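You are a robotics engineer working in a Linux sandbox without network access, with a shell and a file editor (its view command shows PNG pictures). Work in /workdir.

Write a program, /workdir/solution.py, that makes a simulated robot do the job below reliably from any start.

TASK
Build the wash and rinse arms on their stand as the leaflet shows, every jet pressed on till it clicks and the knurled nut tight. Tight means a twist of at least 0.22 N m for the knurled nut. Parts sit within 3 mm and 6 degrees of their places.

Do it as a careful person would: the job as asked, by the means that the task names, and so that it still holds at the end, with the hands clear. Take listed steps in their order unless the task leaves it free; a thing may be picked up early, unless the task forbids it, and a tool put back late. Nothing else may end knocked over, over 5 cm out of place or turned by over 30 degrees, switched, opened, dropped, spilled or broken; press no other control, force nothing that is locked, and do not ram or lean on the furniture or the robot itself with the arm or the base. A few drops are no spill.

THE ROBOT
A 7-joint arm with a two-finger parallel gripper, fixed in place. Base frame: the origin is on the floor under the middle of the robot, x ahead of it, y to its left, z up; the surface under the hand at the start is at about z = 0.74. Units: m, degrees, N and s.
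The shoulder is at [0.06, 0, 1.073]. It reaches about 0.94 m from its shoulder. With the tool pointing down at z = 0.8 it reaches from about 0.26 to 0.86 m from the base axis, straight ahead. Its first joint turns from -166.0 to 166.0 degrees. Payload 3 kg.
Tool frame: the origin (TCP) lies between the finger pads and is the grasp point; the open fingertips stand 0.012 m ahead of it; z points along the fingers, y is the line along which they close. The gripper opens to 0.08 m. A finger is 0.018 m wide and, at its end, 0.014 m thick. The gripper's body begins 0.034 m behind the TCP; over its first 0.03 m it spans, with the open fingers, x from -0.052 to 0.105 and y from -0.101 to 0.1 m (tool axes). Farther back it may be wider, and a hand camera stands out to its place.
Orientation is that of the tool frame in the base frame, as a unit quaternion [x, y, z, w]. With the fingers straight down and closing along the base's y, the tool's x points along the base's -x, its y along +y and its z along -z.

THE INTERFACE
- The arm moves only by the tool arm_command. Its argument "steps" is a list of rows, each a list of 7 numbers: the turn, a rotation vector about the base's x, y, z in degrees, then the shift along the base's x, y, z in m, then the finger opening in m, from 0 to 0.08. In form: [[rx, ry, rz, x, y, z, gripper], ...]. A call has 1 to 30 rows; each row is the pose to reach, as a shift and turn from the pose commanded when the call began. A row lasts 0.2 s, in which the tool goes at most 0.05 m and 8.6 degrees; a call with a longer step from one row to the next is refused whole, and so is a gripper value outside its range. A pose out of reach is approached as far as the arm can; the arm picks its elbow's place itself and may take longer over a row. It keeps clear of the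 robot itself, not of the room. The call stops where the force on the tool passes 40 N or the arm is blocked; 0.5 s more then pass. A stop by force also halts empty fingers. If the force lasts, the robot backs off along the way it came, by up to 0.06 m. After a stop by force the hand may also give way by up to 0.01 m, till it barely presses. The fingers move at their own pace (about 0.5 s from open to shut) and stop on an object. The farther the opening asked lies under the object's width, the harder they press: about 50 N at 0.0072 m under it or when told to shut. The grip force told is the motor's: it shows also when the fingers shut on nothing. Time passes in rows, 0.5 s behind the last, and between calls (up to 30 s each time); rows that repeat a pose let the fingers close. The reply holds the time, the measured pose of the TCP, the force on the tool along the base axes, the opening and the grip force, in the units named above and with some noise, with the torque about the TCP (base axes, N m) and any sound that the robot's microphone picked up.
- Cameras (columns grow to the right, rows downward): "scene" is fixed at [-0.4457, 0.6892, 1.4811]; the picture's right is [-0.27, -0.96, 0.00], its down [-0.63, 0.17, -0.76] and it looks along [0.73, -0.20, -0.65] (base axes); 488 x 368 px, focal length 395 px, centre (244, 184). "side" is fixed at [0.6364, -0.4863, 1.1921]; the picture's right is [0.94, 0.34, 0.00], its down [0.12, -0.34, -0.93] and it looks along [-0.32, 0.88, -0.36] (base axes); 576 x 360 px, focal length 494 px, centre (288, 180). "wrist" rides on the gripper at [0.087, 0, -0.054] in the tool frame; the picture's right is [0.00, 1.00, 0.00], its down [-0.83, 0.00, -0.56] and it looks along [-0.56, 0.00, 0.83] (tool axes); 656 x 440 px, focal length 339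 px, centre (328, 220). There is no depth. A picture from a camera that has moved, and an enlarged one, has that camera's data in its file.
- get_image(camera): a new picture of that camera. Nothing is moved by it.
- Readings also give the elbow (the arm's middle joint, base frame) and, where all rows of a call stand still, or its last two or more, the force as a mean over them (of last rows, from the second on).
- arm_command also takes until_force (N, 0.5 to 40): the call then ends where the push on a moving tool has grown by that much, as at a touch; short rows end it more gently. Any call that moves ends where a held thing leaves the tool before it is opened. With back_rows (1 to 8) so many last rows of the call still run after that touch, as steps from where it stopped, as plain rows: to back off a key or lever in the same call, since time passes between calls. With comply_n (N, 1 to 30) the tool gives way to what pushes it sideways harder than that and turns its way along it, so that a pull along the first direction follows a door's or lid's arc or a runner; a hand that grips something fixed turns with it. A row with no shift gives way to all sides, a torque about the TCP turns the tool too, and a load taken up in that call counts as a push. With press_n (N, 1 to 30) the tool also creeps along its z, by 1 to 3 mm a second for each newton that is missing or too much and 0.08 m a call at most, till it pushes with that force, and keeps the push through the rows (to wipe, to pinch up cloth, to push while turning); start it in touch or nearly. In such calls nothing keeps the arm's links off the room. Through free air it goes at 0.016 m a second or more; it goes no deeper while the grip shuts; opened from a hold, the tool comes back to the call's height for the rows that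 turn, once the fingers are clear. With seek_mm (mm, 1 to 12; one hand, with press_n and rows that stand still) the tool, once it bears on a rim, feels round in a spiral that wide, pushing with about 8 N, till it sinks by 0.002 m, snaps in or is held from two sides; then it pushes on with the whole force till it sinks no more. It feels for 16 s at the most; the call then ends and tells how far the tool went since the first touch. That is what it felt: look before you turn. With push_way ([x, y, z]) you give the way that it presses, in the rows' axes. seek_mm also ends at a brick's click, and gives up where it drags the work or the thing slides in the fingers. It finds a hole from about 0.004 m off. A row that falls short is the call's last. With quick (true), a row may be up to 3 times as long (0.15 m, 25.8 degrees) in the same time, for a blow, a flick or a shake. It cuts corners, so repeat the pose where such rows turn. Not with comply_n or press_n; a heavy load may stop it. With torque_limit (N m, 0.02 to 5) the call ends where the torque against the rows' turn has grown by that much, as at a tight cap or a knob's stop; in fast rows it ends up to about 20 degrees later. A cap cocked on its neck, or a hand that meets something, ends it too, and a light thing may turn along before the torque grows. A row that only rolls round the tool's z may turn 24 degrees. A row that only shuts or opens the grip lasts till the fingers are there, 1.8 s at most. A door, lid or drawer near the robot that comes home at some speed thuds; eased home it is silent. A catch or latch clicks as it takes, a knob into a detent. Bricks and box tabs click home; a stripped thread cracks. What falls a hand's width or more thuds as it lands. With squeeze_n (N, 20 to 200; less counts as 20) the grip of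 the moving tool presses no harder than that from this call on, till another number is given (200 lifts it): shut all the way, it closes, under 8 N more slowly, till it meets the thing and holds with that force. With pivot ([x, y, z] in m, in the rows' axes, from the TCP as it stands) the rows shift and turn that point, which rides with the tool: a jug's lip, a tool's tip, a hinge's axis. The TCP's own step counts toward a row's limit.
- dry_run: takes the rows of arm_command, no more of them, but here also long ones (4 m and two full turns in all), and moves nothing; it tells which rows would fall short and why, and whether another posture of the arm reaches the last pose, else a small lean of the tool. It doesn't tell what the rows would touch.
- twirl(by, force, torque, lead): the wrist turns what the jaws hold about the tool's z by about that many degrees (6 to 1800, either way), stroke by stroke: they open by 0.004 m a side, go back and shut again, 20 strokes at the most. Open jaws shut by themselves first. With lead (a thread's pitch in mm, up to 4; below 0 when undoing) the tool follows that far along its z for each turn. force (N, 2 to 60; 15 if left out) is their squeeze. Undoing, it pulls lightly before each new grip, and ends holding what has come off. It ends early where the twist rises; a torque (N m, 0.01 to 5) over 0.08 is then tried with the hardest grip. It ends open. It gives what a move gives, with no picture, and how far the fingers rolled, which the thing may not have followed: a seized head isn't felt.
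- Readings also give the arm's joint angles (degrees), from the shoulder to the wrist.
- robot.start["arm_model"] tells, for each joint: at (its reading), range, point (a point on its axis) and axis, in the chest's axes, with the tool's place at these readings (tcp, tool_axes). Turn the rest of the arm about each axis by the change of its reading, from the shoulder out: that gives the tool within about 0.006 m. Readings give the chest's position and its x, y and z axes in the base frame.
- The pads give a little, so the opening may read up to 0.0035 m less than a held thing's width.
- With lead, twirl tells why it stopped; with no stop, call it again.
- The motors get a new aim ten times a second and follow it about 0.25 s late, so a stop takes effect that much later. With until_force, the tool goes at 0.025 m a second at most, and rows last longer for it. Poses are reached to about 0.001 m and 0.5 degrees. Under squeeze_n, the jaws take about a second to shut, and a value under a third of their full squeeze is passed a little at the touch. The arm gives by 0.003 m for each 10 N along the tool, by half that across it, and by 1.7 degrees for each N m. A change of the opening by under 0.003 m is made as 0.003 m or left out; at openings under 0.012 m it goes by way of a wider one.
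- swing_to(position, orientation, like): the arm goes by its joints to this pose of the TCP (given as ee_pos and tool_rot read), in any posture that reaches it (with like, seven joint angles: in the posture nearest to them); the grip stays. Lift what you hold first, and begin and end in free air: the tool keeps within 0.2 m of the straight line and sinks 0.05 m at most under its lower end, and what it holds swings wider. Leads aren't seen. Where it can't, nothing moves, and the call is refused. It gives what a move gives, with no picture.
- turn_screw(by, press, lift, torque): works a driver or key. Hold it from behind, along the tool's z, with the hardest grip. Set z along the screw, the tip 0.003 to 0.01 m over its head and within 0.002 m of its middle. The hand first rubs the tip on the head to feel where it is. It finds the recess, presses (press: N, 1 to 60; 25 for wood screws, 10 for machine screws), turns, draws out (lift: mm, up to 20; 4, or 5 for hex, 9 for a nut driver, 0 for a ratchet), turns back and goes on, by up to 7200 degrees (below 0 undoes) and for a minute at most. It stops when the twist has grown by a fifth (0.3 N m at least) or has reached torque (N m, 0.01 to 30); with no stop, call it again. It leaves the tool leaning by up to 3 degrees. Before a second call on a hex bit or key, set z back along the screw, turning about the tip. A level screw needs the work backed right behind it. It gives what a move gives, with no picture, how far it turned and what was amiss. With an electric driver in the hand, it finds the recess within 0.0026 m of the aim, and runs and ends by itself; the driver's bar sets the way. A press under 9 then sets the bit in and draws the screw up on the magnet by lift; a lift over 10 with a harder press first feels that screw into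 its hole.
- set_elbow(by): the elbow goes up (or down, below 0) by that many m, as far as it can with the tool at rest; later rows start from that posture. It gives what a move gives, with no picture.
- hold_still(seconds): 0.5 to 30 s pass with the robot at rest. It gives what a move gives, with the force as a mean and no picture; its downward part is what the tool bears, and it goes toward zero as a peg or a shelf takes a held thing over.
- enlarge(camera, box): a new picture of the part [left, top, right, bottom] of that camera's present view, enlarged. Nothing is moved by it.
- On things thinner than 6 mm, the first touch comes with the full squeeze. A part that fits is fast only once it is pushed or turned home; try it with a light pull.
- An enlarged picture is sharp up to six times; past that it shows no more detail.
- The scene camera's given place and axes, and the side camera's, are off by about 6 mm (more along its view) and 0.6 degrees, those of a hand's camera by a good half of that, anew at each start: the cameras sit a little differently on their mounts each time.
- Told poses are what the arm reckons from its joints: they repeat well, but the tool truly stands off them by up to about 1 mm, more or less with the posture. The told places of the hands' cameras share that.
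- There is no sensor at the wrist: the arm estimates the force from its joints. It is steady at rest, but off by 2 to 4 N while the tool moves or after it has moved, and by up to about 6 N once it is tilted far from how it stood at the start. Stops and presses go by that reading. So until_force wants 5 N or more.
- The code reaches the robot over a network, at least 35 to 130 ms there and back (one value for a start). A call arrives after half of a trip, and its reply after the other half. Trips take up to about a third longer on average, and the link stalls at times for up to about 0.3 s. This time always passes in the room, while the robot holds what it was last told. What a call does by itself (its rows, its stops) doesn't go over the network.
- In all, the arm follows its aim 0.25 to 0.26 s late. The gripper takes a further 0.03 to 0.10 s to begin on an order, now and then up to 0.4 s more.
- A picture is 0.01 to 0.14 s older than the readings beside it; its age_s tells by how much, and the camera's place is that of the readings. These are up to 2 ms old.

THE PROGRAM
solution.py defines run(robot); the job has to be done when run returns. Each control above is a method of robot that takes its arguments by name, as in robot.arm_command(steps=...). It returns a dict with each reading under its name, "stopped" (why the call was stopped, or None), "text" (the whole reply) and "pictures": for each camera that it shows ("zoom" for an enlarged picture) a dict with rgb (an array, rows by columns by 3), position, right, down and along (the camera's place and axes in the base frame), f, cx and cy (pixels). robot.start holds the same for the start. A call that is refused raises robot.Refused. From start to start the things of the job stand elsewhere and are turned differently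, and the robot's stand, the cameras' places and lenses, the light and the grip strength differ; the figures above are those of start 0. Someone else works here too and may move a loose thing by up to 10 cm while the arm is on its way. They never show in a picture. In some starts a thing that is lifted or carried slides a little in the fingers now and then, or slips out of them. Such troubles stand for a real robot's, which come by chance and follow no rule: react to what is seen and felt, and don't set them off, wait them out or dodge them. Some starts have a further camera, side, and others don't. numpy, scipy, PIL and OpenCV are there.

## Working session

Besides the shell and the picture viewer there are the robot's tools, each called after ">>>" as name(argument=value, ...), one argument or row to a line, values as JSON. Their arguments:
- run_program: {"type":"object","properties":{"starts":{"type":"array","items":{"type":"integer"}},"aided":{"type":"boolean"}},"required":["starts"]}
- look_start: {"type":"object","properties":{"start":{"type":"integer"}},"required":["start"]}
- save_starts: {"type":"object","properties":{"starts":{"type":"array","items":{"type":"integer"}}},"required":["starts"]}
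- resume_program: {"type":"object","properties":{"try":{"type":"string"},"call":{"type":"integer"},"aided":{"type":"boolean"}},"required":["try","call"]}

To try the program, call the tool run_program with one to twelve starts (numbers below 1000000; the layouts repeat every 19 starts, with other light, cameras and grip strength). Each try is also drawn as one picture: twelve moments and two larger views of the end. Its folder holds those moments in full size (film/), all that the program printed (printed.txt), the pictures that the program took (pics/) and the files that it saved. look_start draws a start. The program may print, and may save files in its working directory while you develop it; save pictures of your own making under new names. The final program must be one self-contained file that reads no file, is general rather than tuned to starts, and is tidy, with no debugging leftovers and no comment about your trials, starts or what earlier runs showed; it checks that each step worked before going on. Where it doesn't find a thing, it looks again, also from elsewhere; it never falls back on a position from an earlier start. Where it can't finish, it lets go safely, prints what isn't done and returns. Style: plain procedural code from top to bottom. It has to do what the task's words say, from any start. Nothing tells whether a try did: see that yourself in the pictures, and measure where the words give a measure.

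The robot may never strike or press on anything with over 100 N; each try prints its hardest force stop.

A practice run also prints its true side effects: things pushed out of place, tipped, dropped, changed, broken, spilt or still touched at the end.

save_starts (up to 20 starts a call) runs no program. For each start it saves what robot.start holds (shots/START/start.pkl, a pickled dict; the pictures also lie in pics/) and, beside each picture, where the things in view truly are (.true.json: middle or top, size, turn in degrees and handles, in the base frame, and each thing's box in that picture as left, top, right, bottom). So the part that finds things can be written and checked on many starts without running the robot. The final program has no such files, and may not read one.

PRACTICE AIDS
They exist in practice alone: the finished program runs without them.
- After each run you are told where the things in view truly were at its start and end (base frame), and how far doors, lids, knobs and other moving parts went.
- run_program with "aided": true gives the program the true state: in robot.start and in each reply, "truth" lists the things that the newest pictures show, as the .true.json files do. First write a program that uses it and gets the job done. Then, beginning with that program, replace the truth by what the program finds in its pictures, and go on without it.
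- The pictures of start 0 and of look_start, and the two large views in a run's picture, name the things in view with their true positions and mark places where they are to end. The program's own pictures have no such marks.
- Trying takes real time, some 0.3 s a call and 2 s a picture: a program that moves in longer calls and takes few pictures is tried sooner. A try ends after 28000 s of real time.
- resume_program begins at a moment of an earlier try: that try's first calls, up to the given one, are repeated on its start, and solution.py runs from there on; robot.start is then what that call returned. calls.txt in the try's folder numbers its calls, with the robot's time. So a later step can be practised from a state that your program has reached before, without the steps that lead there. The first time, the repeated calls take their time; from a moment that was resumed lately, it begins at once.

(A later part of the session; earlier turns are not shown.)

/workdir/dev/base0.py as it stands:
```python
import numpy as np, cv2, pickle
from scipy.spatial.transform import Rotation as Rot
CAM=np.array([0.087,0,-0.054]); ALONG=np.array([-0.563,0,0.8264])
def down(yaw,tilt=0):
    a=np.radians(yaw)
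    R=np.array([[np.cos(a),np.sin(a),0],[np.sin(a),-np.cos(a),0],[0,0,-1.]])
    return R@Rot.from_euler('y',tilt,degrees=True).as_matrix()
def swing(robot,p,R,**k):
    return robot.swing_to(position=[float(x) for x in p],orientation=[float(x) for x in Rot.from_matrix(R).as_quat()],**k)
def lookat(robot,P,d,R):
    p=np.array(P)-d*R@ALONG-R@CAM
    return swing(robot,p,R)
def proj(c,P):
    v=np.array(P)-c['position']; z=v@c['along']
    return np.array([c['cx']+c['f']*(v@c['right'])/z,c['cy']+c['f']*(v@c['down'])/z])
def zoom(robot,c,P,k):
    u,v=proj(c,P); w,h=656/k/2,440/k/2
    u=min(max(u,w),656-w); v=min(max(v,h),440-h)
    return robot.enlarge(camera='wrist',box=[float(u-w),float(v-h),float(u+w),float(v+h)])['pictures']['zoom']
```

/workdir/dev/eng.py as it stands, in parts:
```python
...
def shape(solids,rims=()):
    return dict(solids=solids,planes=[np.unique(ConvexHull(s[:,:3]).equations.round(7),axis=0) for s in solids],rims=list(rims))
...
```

View /workdir/tmp/a.png

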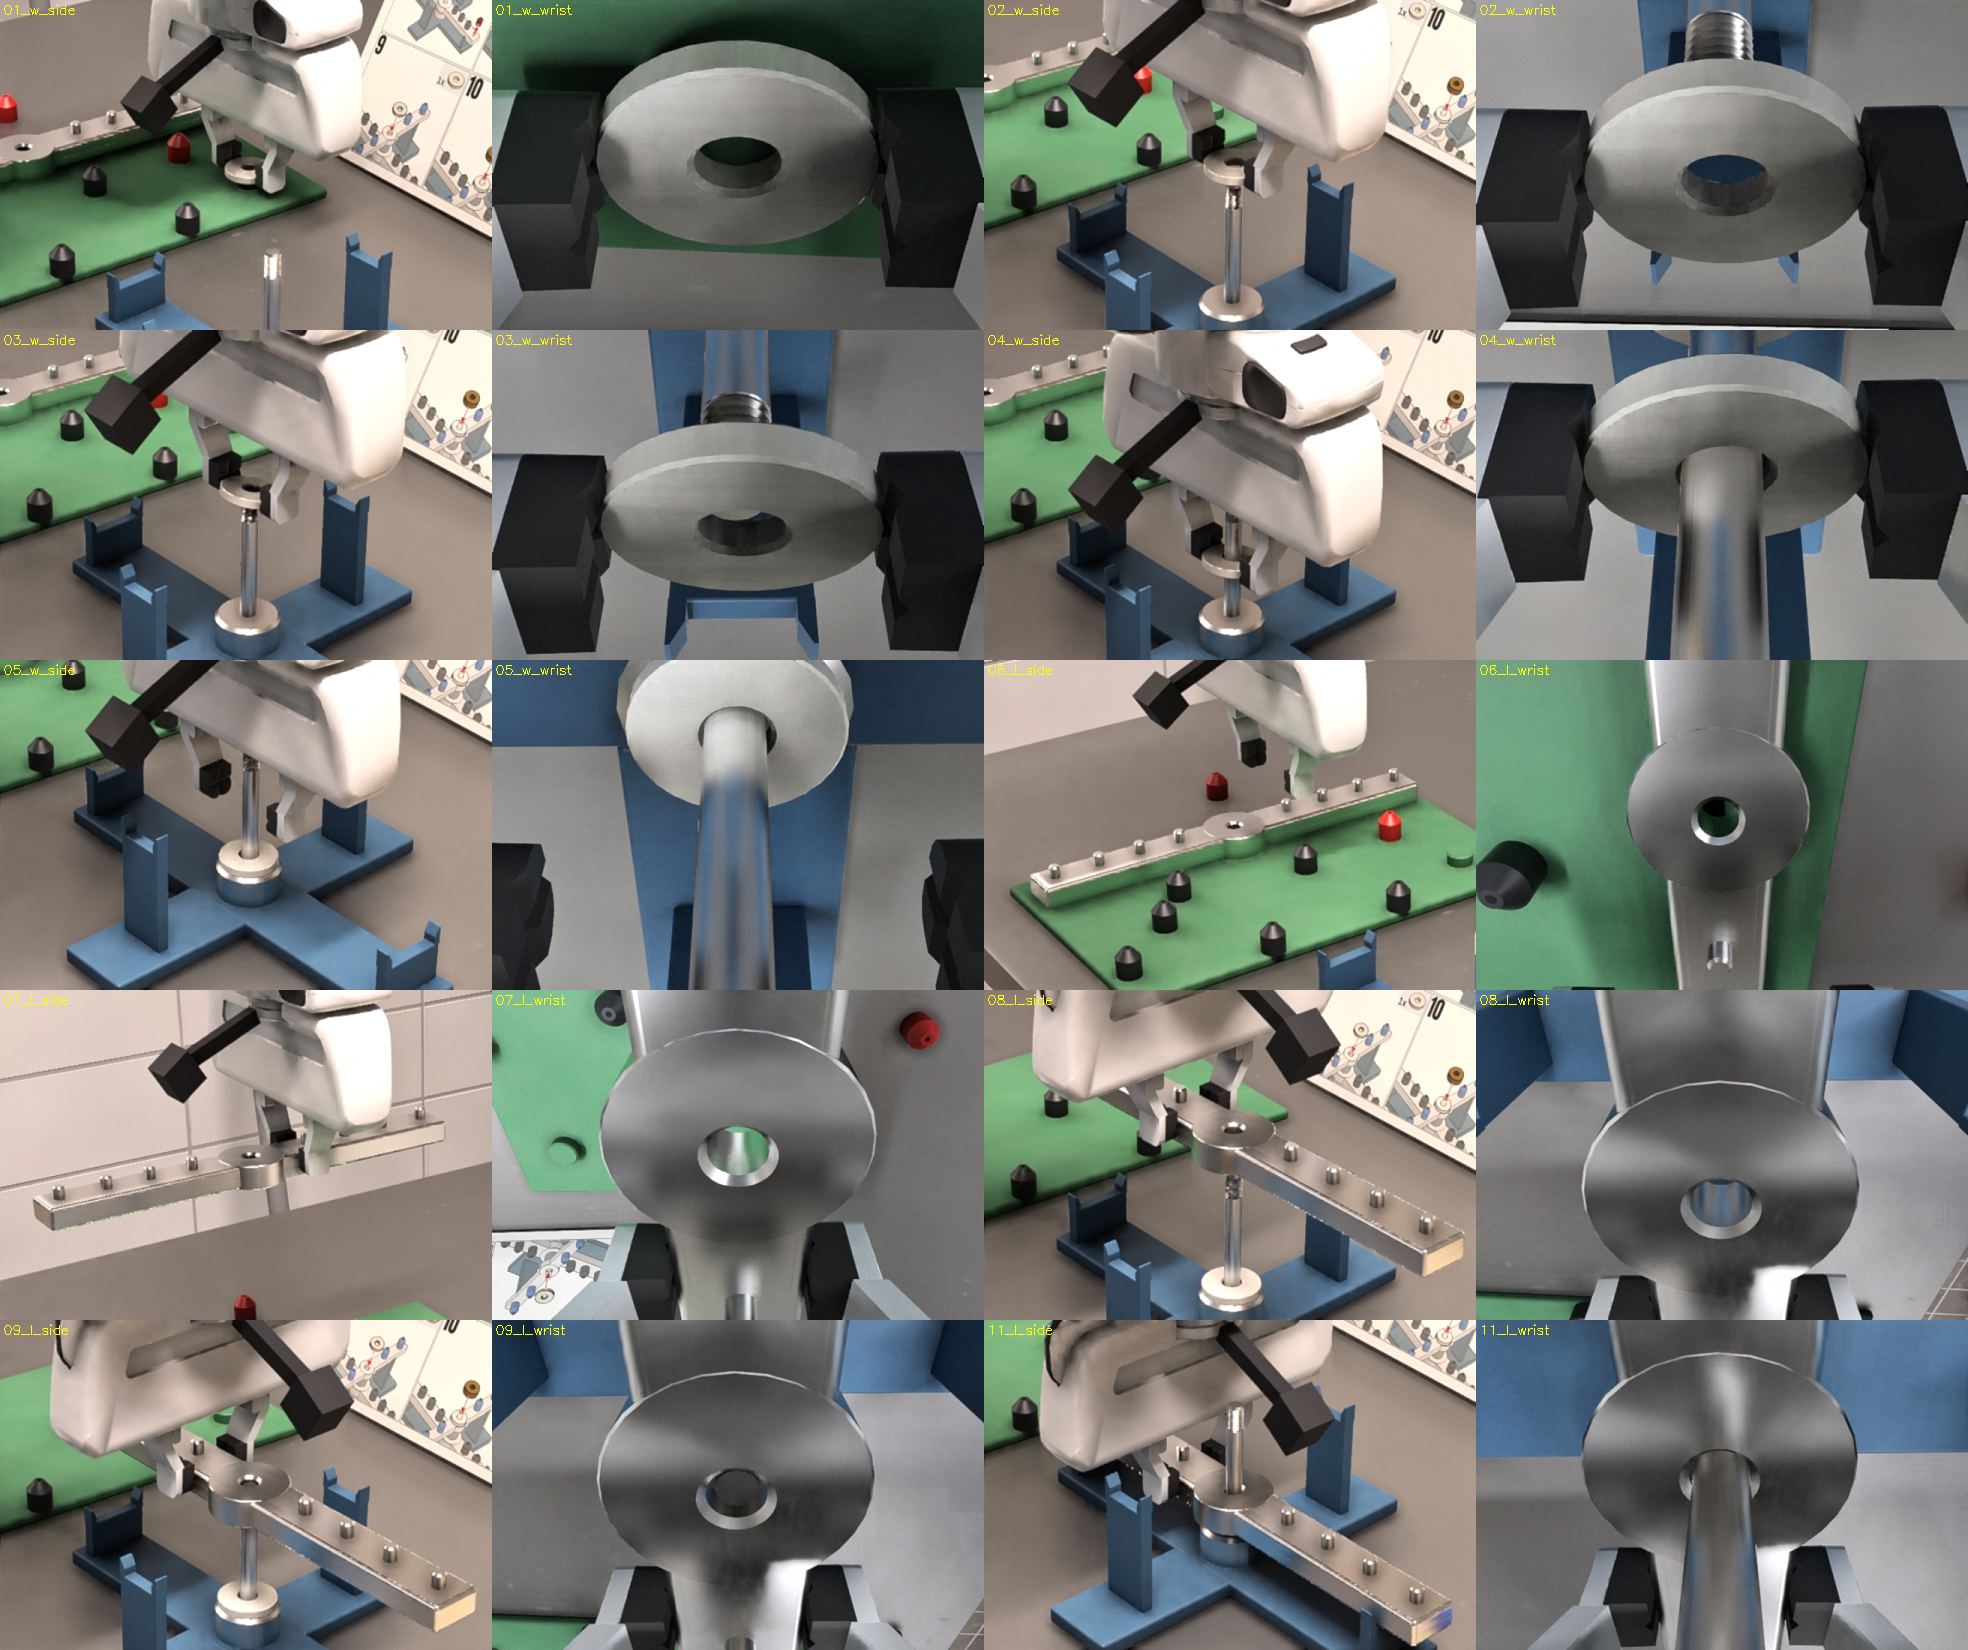

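View /workdir/tmp/b.png

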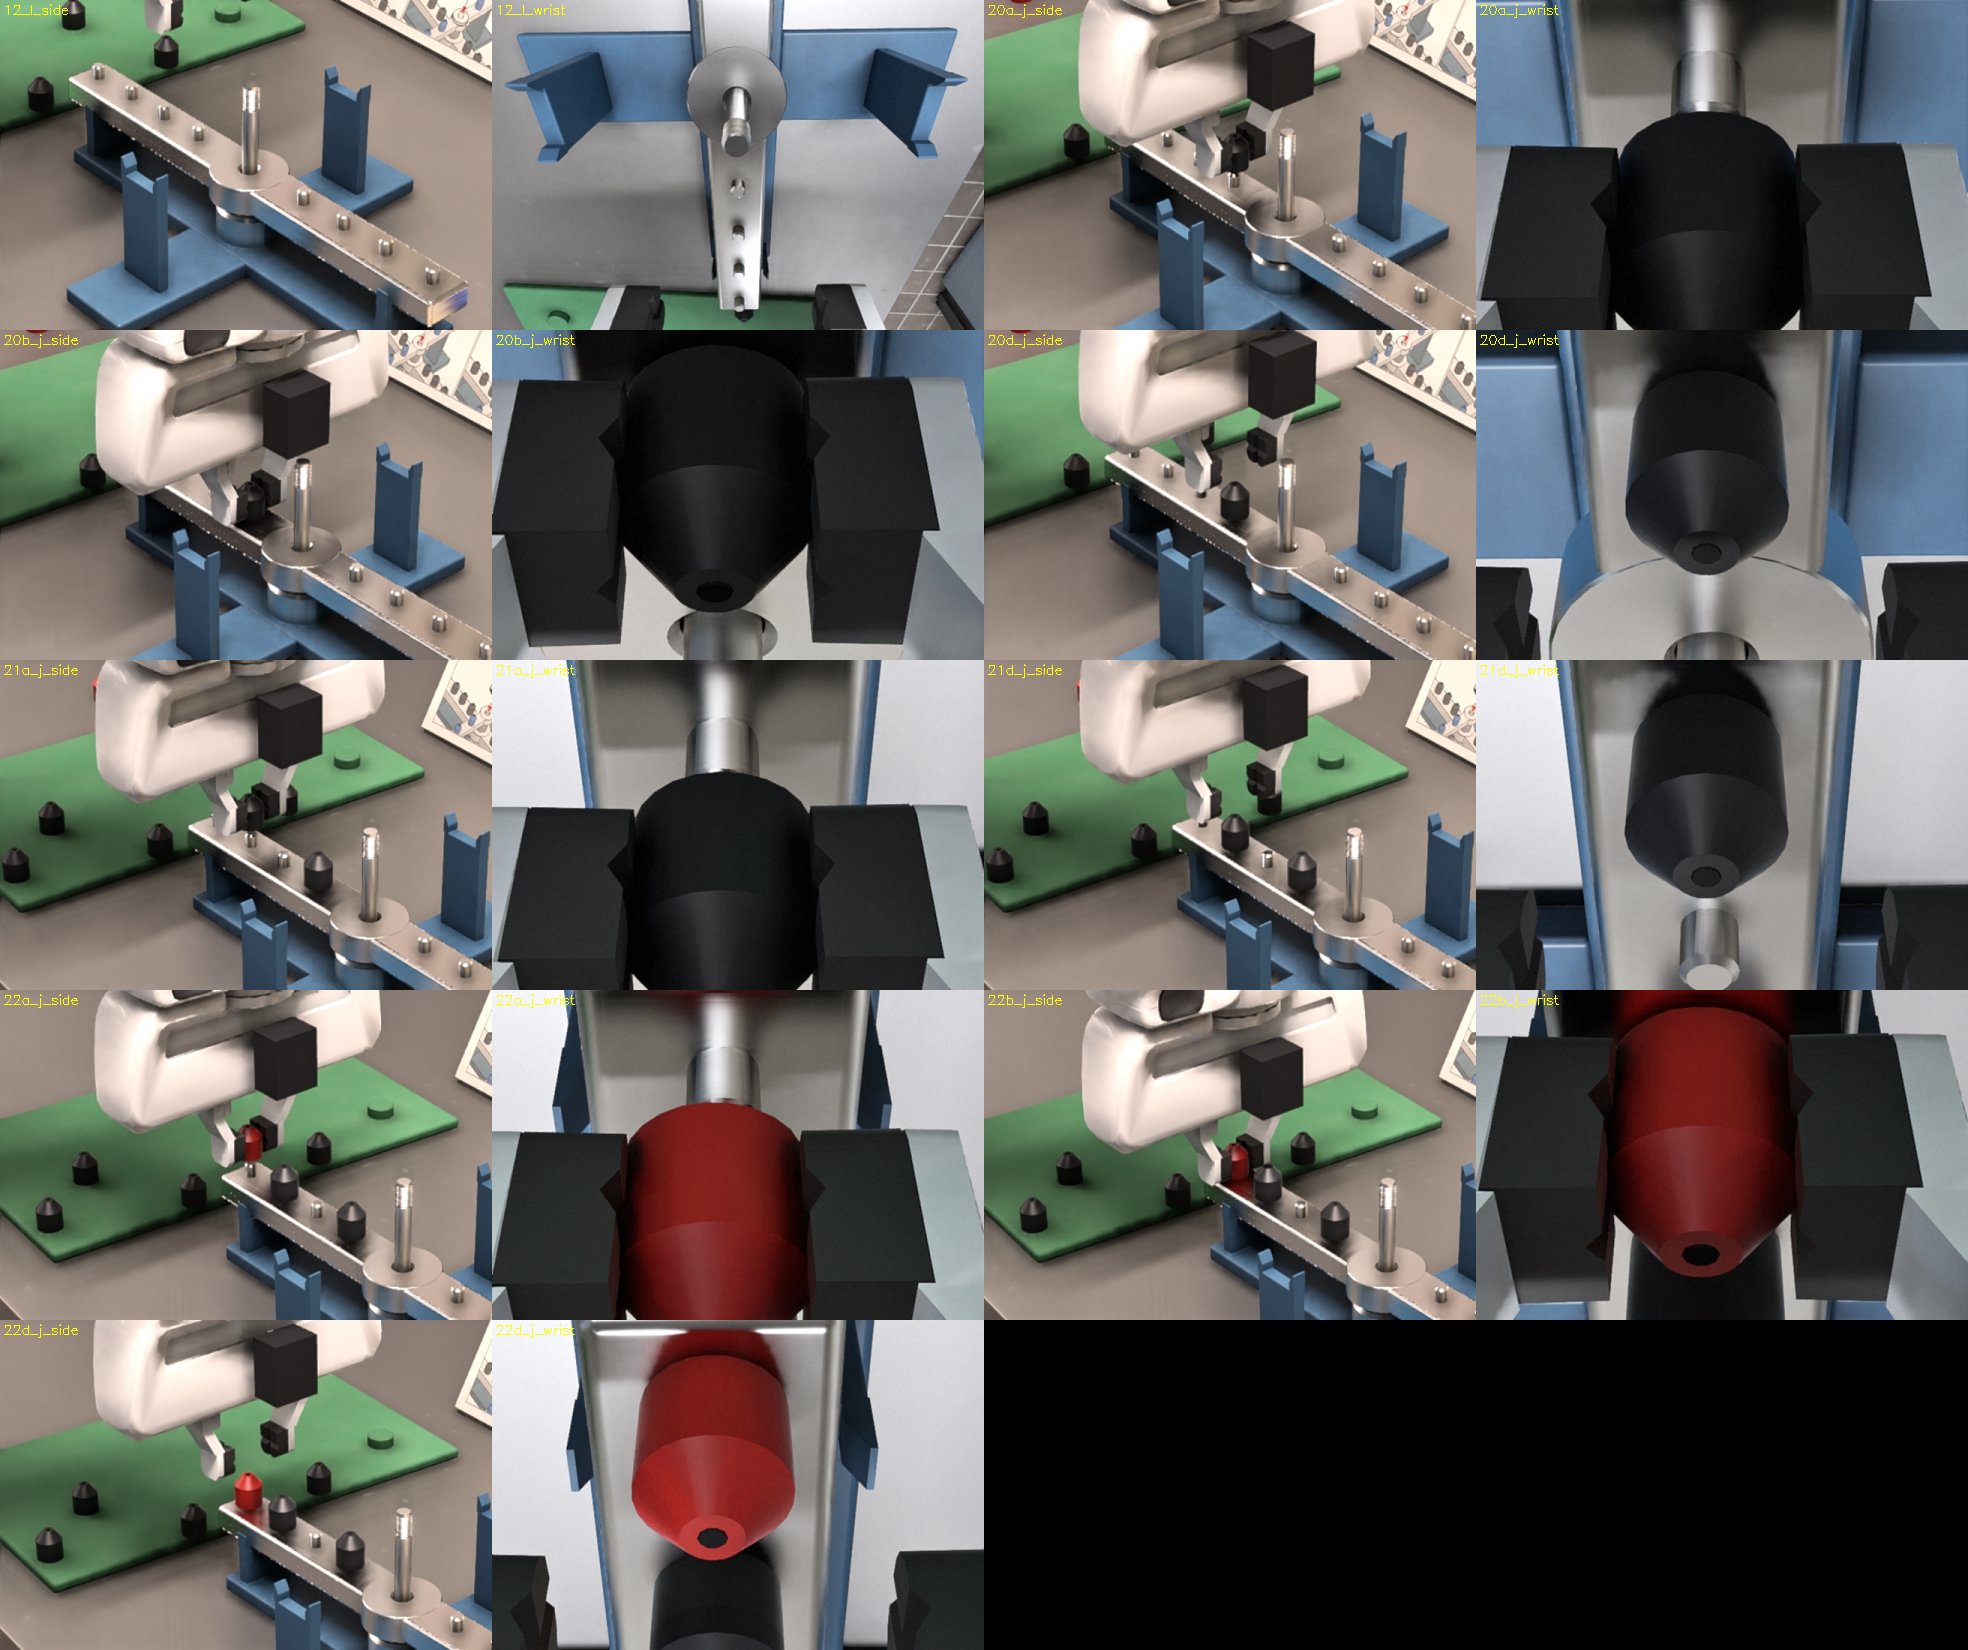

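```bash
cd /workdir && cat > dev/base1.py <<'EOF'
class H: pass
def pose(r): return np.array(r['ee_pos']),Rot.from_quat(r['tool_rot']).as_matrix()
def note(r,tag):
    H.r=r
    p,R=pose(r)
    if r['stopped'] and 'measured one' in r['stopped']: H.p,H.R=p,R
    print(tag,'|',np.round(r['ee_pos'],4),'err',((p-H.p)*1e3).round(1),Rot.from_matrix(R@H.R.T).as_rotvec(degrees=True).round(1),'F',r['wrist_force'],'T',r['wrist_torque'],'w',r['width'],r['grip_force'],'t',r['time_s'],{k:v for k,v in r.items() if k not in ('stopped','text','time_s','ee_pos','tool_rot','wrist_force','wrist_torque','width','grip_force','joint angles','elbow','chest position','chest axes','pictures','truth','arm_model','stops so far') and 'joints allow' not in k})
    return r
def go(robot,p=None,R=None,w=None,step=.045,hold=0,tag='go',**k):
    p0,R0=H.p,H.R
    if w is not None: H.w=w
    d=np.zeros(3) if p is None else np.array(p)-p0
    v=np.zeros(3) if R is None else Rot.from_matrix(R@R0.T).as_rotvec(degrees=True)
    n=int(max(1,np.ceil(np.linalg.norm(d)/step),np.ceil(np.linalg.norm(v)/8)))
    rows=[[*map(float,np.r_[v,d]*min(1,(i+1)/n)),H.w] for i in range(n+hold)]
    r=robot.arm_command(steps=rows,**k)
    t=1
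    if r['stopped'] and d@d>0: t=(r['ee_pos']-p0)@d/(d@d)
    H.p=p0+t*d; H.R=Rot.from_rotvec(v*t,degrees=True).as_matrix()@R0
    if 'press_n' in k: H.p=np.array(r['ee_pos'])
    return note(r,tag)
def sw(robot,p,R):
    az=np.degrees(np.arctan2(p[1],p[0]-.06)); yaw=np.degrees(np.arctan2(R[0,1],-R[1,1]))
    j7=(az+180-yaw+225)%360-225
    H.p,H.R=np.array(p),R
    return note(swing(robot,p,R,like=[float(az),20,0,110,0,50,float(j7)]),'swing')
def snap(robot,name,P,k=3,cams=('wrist','side')):
    for cam in cams:
        g=robot.get_image(camera=cam); c=g['pictures'][cam]; h,w=c['rgb'].shape[:2]
        kk=k if cam=='wrist' else 5
        u,v=proj(c,P); a,b=w/kk/2,h/kk/2
        u=min(max(u,a),w-a); v=min(max(v,b),h-b)
        z=robot.enlarge(camera=cam,box=[float(u-a),float(v-b),float(u+a),float(v+b)])
        cv2.imwrite(f'{name}_{cam}.png',cv2.resize(z['pictures']['zoom']['rgb'][...,::-1],(656,440)))
        if cam=='wrist':
            H.log.append((name,{k:v for k,v in H.r.items() if k!='pictures'},c,[z['pictures']['zoom']],z.get('truth')))
            pickle.dump(H.log,open('log.pkl','wb'))
def setup(robot):
    H.r=robot.start; H.w=robot.start['width']; H.log=[]; H.p,H.R=pose(H.r)
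    T=robot.start['truth']
    st=[t for t in T if 'stand' in t['name']][0]
    S=np.array(st['centre']); S[2]=.74; A=st['yaw']; a=np.radians(A)
    return T,S,A,np.array([np.cos(a),np.sin(a),0]),np.array([-np.sin(a),np.cos(a),0]),np.array([0,0,1.])
EOF
cat > dev/x7.py <<'EOF'
def thread(robot,name,p,R,drop):
    r=go(robot,p-[0,0,drop],R,until_force=6,step=.004)
    if r['stopped']:
        snap(robot,name,p)
        go(robot,H.p+[0,0,.003])
        for a in np.arange(6)*np.pi/3:
            q=p+.0012*np.array([np.cos(a),np.sin(a),0])
            go(robot,[q[0],q[1],H.p[2]])
            r=go(robot,q-[0,0,drop],R,until_force=6,step=.004)
            if not r['stopped']: return
            go(robot,H.p+[0,0,.003])
def run(robot):
    T,S,A,ex,ey,ez=setup(robot)
    get=lambda n:sorted([t for t in T if n in t['name']],key=lambda t:(t['centre']-S)@ex)
    go(robot,S+.15*ez)
    # more jets: force for the snap
    for i,(t,x) in enumerate(zip([t for t in get('black') if t['centre'][2]<.77][:3],(.047,.113,.148))):
        P=np.array(t['centre']); R=down(A+180)
        G=P.copy(); G[2]=t['foot_top_z'][0]+.014
        sw(robot,G+.12*ez,R); go(robot,G+.03*ez,R,w=.034); go(robot,G,R); go(robot,w=.008,hold=2)
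        N=S+x*ex; R=down(A)
        go(robot,G+.12*ez); sw(robot,N+.13*ez,R); go(robot,N+.078*ez,R);go(robot,hold=2)
        r=go(robot,N+.06*ez,R,until_force=6,step=.002)
        for k in range(12):
            if 'heard' in r: break
            r=go(robot,H.p-.001*ez,hold=1,tag='push')
        snap(robot,f'2{i}c_j',N+.06*ez,4)
        go(robot,H.p+.002*ez,hold=1,tag='pull')
        go(robot,w=.034,hold=1); go(robot,N+.14*ez,R)
    t=get('bush')[0]; P=np.array(t['centre']); R=down(A-90); G=P.copy(); G[2]=t['foot_top_z'][1]-.003
    sw(robot,G+.12*ez,R); go(robot,G+.04*ez,R,w=.045); snap(robot,'30_b',P); go(robot,G,R); go(robot,w=.01,hold=2); snap(robot,'31_b',P)
    go(robot,G+.14*ez); go(robot,S+.16*ez); go(robot,S+.127*ez,hold=2); snap(robot,'32_b',S+.11*ez)
    thread(robot,'33_b',H.p,R,.015); go(robot,H.p*[1,1,0]+(.74+.074)*ez,until_force=8); snap(robot,'34_b',S+.07*ez); go(robot,w=.045,hold=1); go(robot,S+.16*ez)
    t=get('short')[0]; P=np.array(t['centre']); a=np.radians(t['yaw']); e=np.array([np.cos(a),np.sin(a),0]); 
    if e@ey>0: e=-e
    R=down(np.degrees(np.arctan2(e[1],e[0])))
    G=P-.035*e; G[2]=.748+.015
    sw(robot,G+.14*ez,R); go(robot,G+.04*ez,R,w=.045); snap(robot,'40_l',P,1.5)
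    go(robot,G,R); go(robot,w=.0,hold=2)
    go(robot,G+.14*ez,R); r=note(robot.hold_still(seconds=1),'still'); snap(robot,'41_l',P+.14*ez,1.5)
    R=down(A-90)
    go(robot,S+.035*ey+.16*ez,R); go(robot,S+.035*ey+.123*ez,R,hold=2); snap(robot,'42_l',S+.11*ez,1.5)
    thread(robot,'43_l',H.p,R,.012)
    go(robot,H.p*[1,1,0]+(.74+.085)*ez,until_force=8,step=.004); snap(robot,'44_l',S+.08*ez,1.5)
    go(robot,w=.045,hold=1); go(robot,H.p+.08*ez)
    P=np.array(get('washer')[1]['centre']); P[2]=.7585; R=down(A-90)
    sw(robot,P+.12*ez,R); go(robot,P+.04*ez,R,w=.055); go(robot,P+.006*ez,R); go(robot,w=.025,hold=2); snap(robot,'50_w',P)
    go(robot,P+.15*ez,R); go(robot,S+.15*ez,R); go(robot,S+.115*ez,R,hold=2)
    thread(robot,'51_w',H.p,R,.012); go(robot,H.p*[1,1,0]+(.74+.0995)*ez); go(robot,w=.055,hold=1);snap(robot,'52_w',S+.09*ez); go(robot,S+.16*ez)
    # nut by colour
    Q=S+.28*ex-.08*ey
    for d,k in ((.3,1),(.16,3)):
        R=down(A-90,34); H.p=Q-d*R@ALONG-R@CAM; sw(robot,H.p,R)
        c=robot.get_image(camera='wrist')['pictures']['wrist']; im=cv2.GaussianBlur(c['rgb'],(0,0),1.5).astype(float)
        cv2.imwrite(f'60_n{k}.png',c['rgb'][...,::-1])
        m=((im[...,0]>1.9*im[...,2])&(im[...,1]>1.4*im[...,2])&(im[...,0]>im[...,1])&(im[...,0]>30)).astype(np.uint8)
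        n,l,st,ce=cv2.connectedComponentsWithStats(m); i=1+np.argmax(st[1:,4]); u,v=st[i,:2]+st[i,2:4]/2
        ray=c['along']+(u-c['cx'])/c['f']*np.array(c['right'])+(v-c['cy'])/c['f']*np.array(c['down'])
        Q=c['position']+ray*(.757-c['position'][2])/ray[2]; print(Q)
    R=down(A-90); sw(robot,Q+.1*ez,R); go(robot,Q+.04*ez,w=.06); snap(robot,'61_n',Q)
    go(robot,Q+.006*ez); go(robot,w=.025,hold=2); snap(robot,'62_n',Q)
    go(robot,Q+.15*ez); go(robot,S+.15*ez); go(robot,S+.125*ez,hold=2); snap(robot,'63_n',S+.11*ez)
EOF
cat dev/base0.py dev/base1.py dev/x7.py > solution.py
```

```text
(no output)
```

>>> resume_program(
  try="008_start13",
  call=162,
  aided=true,
)

```text
start 13: the program ran to its end; ended at 291 s after 182 calls; force stops 1, the hardest at 40 N; side effects: arm nut is still touched; picture: runs/009_start13/film.png
truly, at the start (base frame, m): spray arm stand middle [0.354, 0.406, 0.792], turned -40.0 degrees; thrust washer middle [0.297, 0.693, 0.758], turned -45.0 degrees; long wash arm middle [0.122, 0.691, 0.76], turned 45.0 degrees; spacer bush middle [0.577, 0.463, 0.751], turned 141.0 degrees; short rinse arm middle [0.576, 0.115, 0.758], turned 16.0 degrees; thrust washer middle [0.622, 0.368, 0.758], turned -45.0 degrees; black wash jet middle [0.108, 0.556, 0.757], turned 28.0 degrees; black wash jet middle [0.191, 0.539, 0.757], turned 172.0 degrees; black wash jet middle [0.185, 0.66, 0.757], turned -142.0 degrees; black wash jet middle [0.105, 0.602, 0.757], turned -37.0 degrees; black wash jet middle [0.264, 0.614, 0.757], turned 142.0 degrees; black wash jet middle [0.104, 0.49, 0.757], turned -104.0 degrees; red drive jet middle [0.079, 0.794, 0.749], turned -40.0 degrees; red drive jet middle [0.237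, 0.726, 0.757], turned 70.0 degrees; blue rinse jet middle [0.488, 0.227, 0.756], turned 145.0 degrees; blue rinse jet middle [0.528, 0.314, 0.756], turned 78.0 degrees
truly, at the end (base frame, m): spray arm stand middle [0.354, 0.406, 0.792], turned -40.0 degrees; thrust washer middle [0.354, 0.406, 0.772], turned -56.0 degrees; long wash arm middle [0.353, 0.406, 0.787], turned 140.0 degrees; spacer bush middle [0.354, 0.406, 0.802], turned 139.0 degrees; short rinse arm middle [0.354, 0.406, 0.823], turned 50.0 degrees; thrust washer middle [0.354, 0.406, 0.828], turned -45.0 degrees; black wash jet middle [0.39, 0.376, 0.801], turned -151.0 degrees; black wash jet middle [0.467, 0.312, 0.8], turned -8.0 degrees; black wash jet middle [0.266, 0.478, 0.801], turned -145.0 degrees; black wash jet middle [0.317, 0.436, 0.802], turned -35.0 degrees; black wash jet middle [0.265, 0.614, 0.757], turned 142.0 degrees; black wash jet middle [0.441, 0.335, 0.802], turned 75.0 degrees; red drive jet middle [0.079, 0.794, 0.749], turned -40.0 degrees; red drive jet middle [0.239, 0.501, 0.802], turned 70.0 degrees; blue rinse jet middle [0.487, 0.225, 0.756], turned -126.0 degrees; blue rinse jet middle [0.531, 0.314, 0.756], turned -7.0 degrees
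 0.03, -0.04] w 0.0546 0.0 t 266.5 {}
go | [0.6218 0.3676 0.7645] err [-0.2 -0.4  0. ] [-0.   0.1  0.2] F [0.3, 0.0, 0.4] T [0.0, 0.06, 0.0] w 0.0348 39.0 t 267.8 {'mean force': [0.34, 0.12, 0.56]}
go | [0.6218 0.3678 0.909 ] err [-0.2 -0.2  0.5] [-0.1  0.2  0.2] F [-0.3, 0.2, 0.4] T [0.09, -0.01, -0.02] w 0.0348 39.1 t 269.4 {}
go | [0.3539 0.4053 0.89  ] err [-0.1 -0.7  0. ] [-0.1 -0.2  0.1] F [-0.4, -0.6, 0.9] T [0.19, -0.06, 0.17] w 0.0348 39.0 t 271.4 {}
go | [0.3538 0.4056 0.8551] err [-0.2 -0.4  0.1] [ 0.  -0.1  0.1] F [-0.3, 0.1, 1.3] T [-0.01, -0.05, 0.03] w 0.0348 39.0 t 272.5 {'mean force': [-0.14, 0.22, 0.85]}
go | [0.3544 0.4055 0.8431] err [ 0.4 -0.5  0.1] [ 0.  -0.1  0.1] F [-0.7, 0.6, 1.0] T [0.03, -0.07, 0.24] w 0.0348 39.0 t 273.9 {}
go | [0.3545 0.4056 0.8398] err [ 0.5 -0.4  0.3] [ 0.  -0.1  0.1] F [0.3, 0.4, 1.2] T [-0.01, 0.07, 0.15] w 0.0348 39.0 t 274.6 {}
go | [0.3545 0.4055 0.8398] err [ 0.5 -0.5  0.3] [ 0.  -0.1  0.1] F [-0.1, 0.4, 1.4] T [0.0, 0.05, 0.15] w 0.0548 0.1 t 275.7 {'mean force': [0.01, 0.29, 1.21]}
go | [0.3536 0.4051 0.9003] err [-0.4 -0.9  0.3] [ 0.  -0.1  0.1] F [-1.1, -0.2, 2.2] T [0.13, -0.05, 0.03] w 0.0548 0.0 t 276.9 {}
swing | [0.5432 0.1965 0.9467] err [0.1 0.7 0.1] [-0. -0. -0.] F [-1.5, -0.7, 1.1] T [0.17, -0.02, 0.13] w 0.0548 0.0 t 279.6 {}
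[0.43266435 0.2127076  0.757     ]
swing | [0.4594 0.2438 0.8234] err [ 0.3 -0.5 -0.2] [-0. -0. -0.] F [0.9, -0.6, 1.8] T [0.08, 0.31, -0.04] w 0.0548 0.0 t 281.8 {}
[0.43720559 0.21027272 0.757     ]
swing | [0.4369 0.21   0.8569] err [-0.3 -0.3 -0.1] [ 0.2 -0.1 -0.2] F [-0.2, 0.8, 0.9] T [0.04, -0.02, -0.04] w 0.0548 0.1 t 283.6 {}
go | [0.4372 0.2102 0.7968] err [-0.  -0.1 -0.2] [ 0.  -0.1 -0.2] F [-0.1, -0.2, 1.7] T [0.1, -0.01, 0.09] w 0.0598 0.1 t 284.5 {}
go | [0.4375 0.2106 0.7635] err [0.3 0.3 0.5] [ 0.  -0.1 -0.1] F [-0.7, -0.5, 1.1] T [0.25, -0.08, 0.03] w 0.0598 0.1 t 285.5 {}
go | [0.4374 0.2105 0.7634] err [0.2 0.2 0.4] [ 0.  -0.1 -0.1] F [-0.5, -0.7, 1.2] T [0.24, -0.09, 0.02] w 0.0334 33.7 t 286.9 {'mean force': [-0.47, -0.53, 1.05]}
go | [0.4375 0.2099 0.9072] err [ 0.3 -0.4  0.2] [ 0.   0.  -0.2] F [0.0, -0.4, 0.2] T [0.02, 0.07, 0.01] w 0.0334 34.1 t 288.5 {}
go | [0.3542 0.4068 0.8905] err [0.2 0.8 0.5] [ 0.2 -0.1 -0.2] F [0.2, -0.1, 0.8] T [0.16, -0.12, 0.08] w 0.0334 34.3 t 290.0 {}
go | [0.354  0.4055 0.8653] err [ 0.  -0.5  0.3] [ 0.2 -0.1 -0.2] F [-0.3, -1.1, 1.0] T [0.33, 0.04, 0.03] w 0.0334 34.2 t 291.2 {'mean force': [0.02, -1.08, 0.51]}
```

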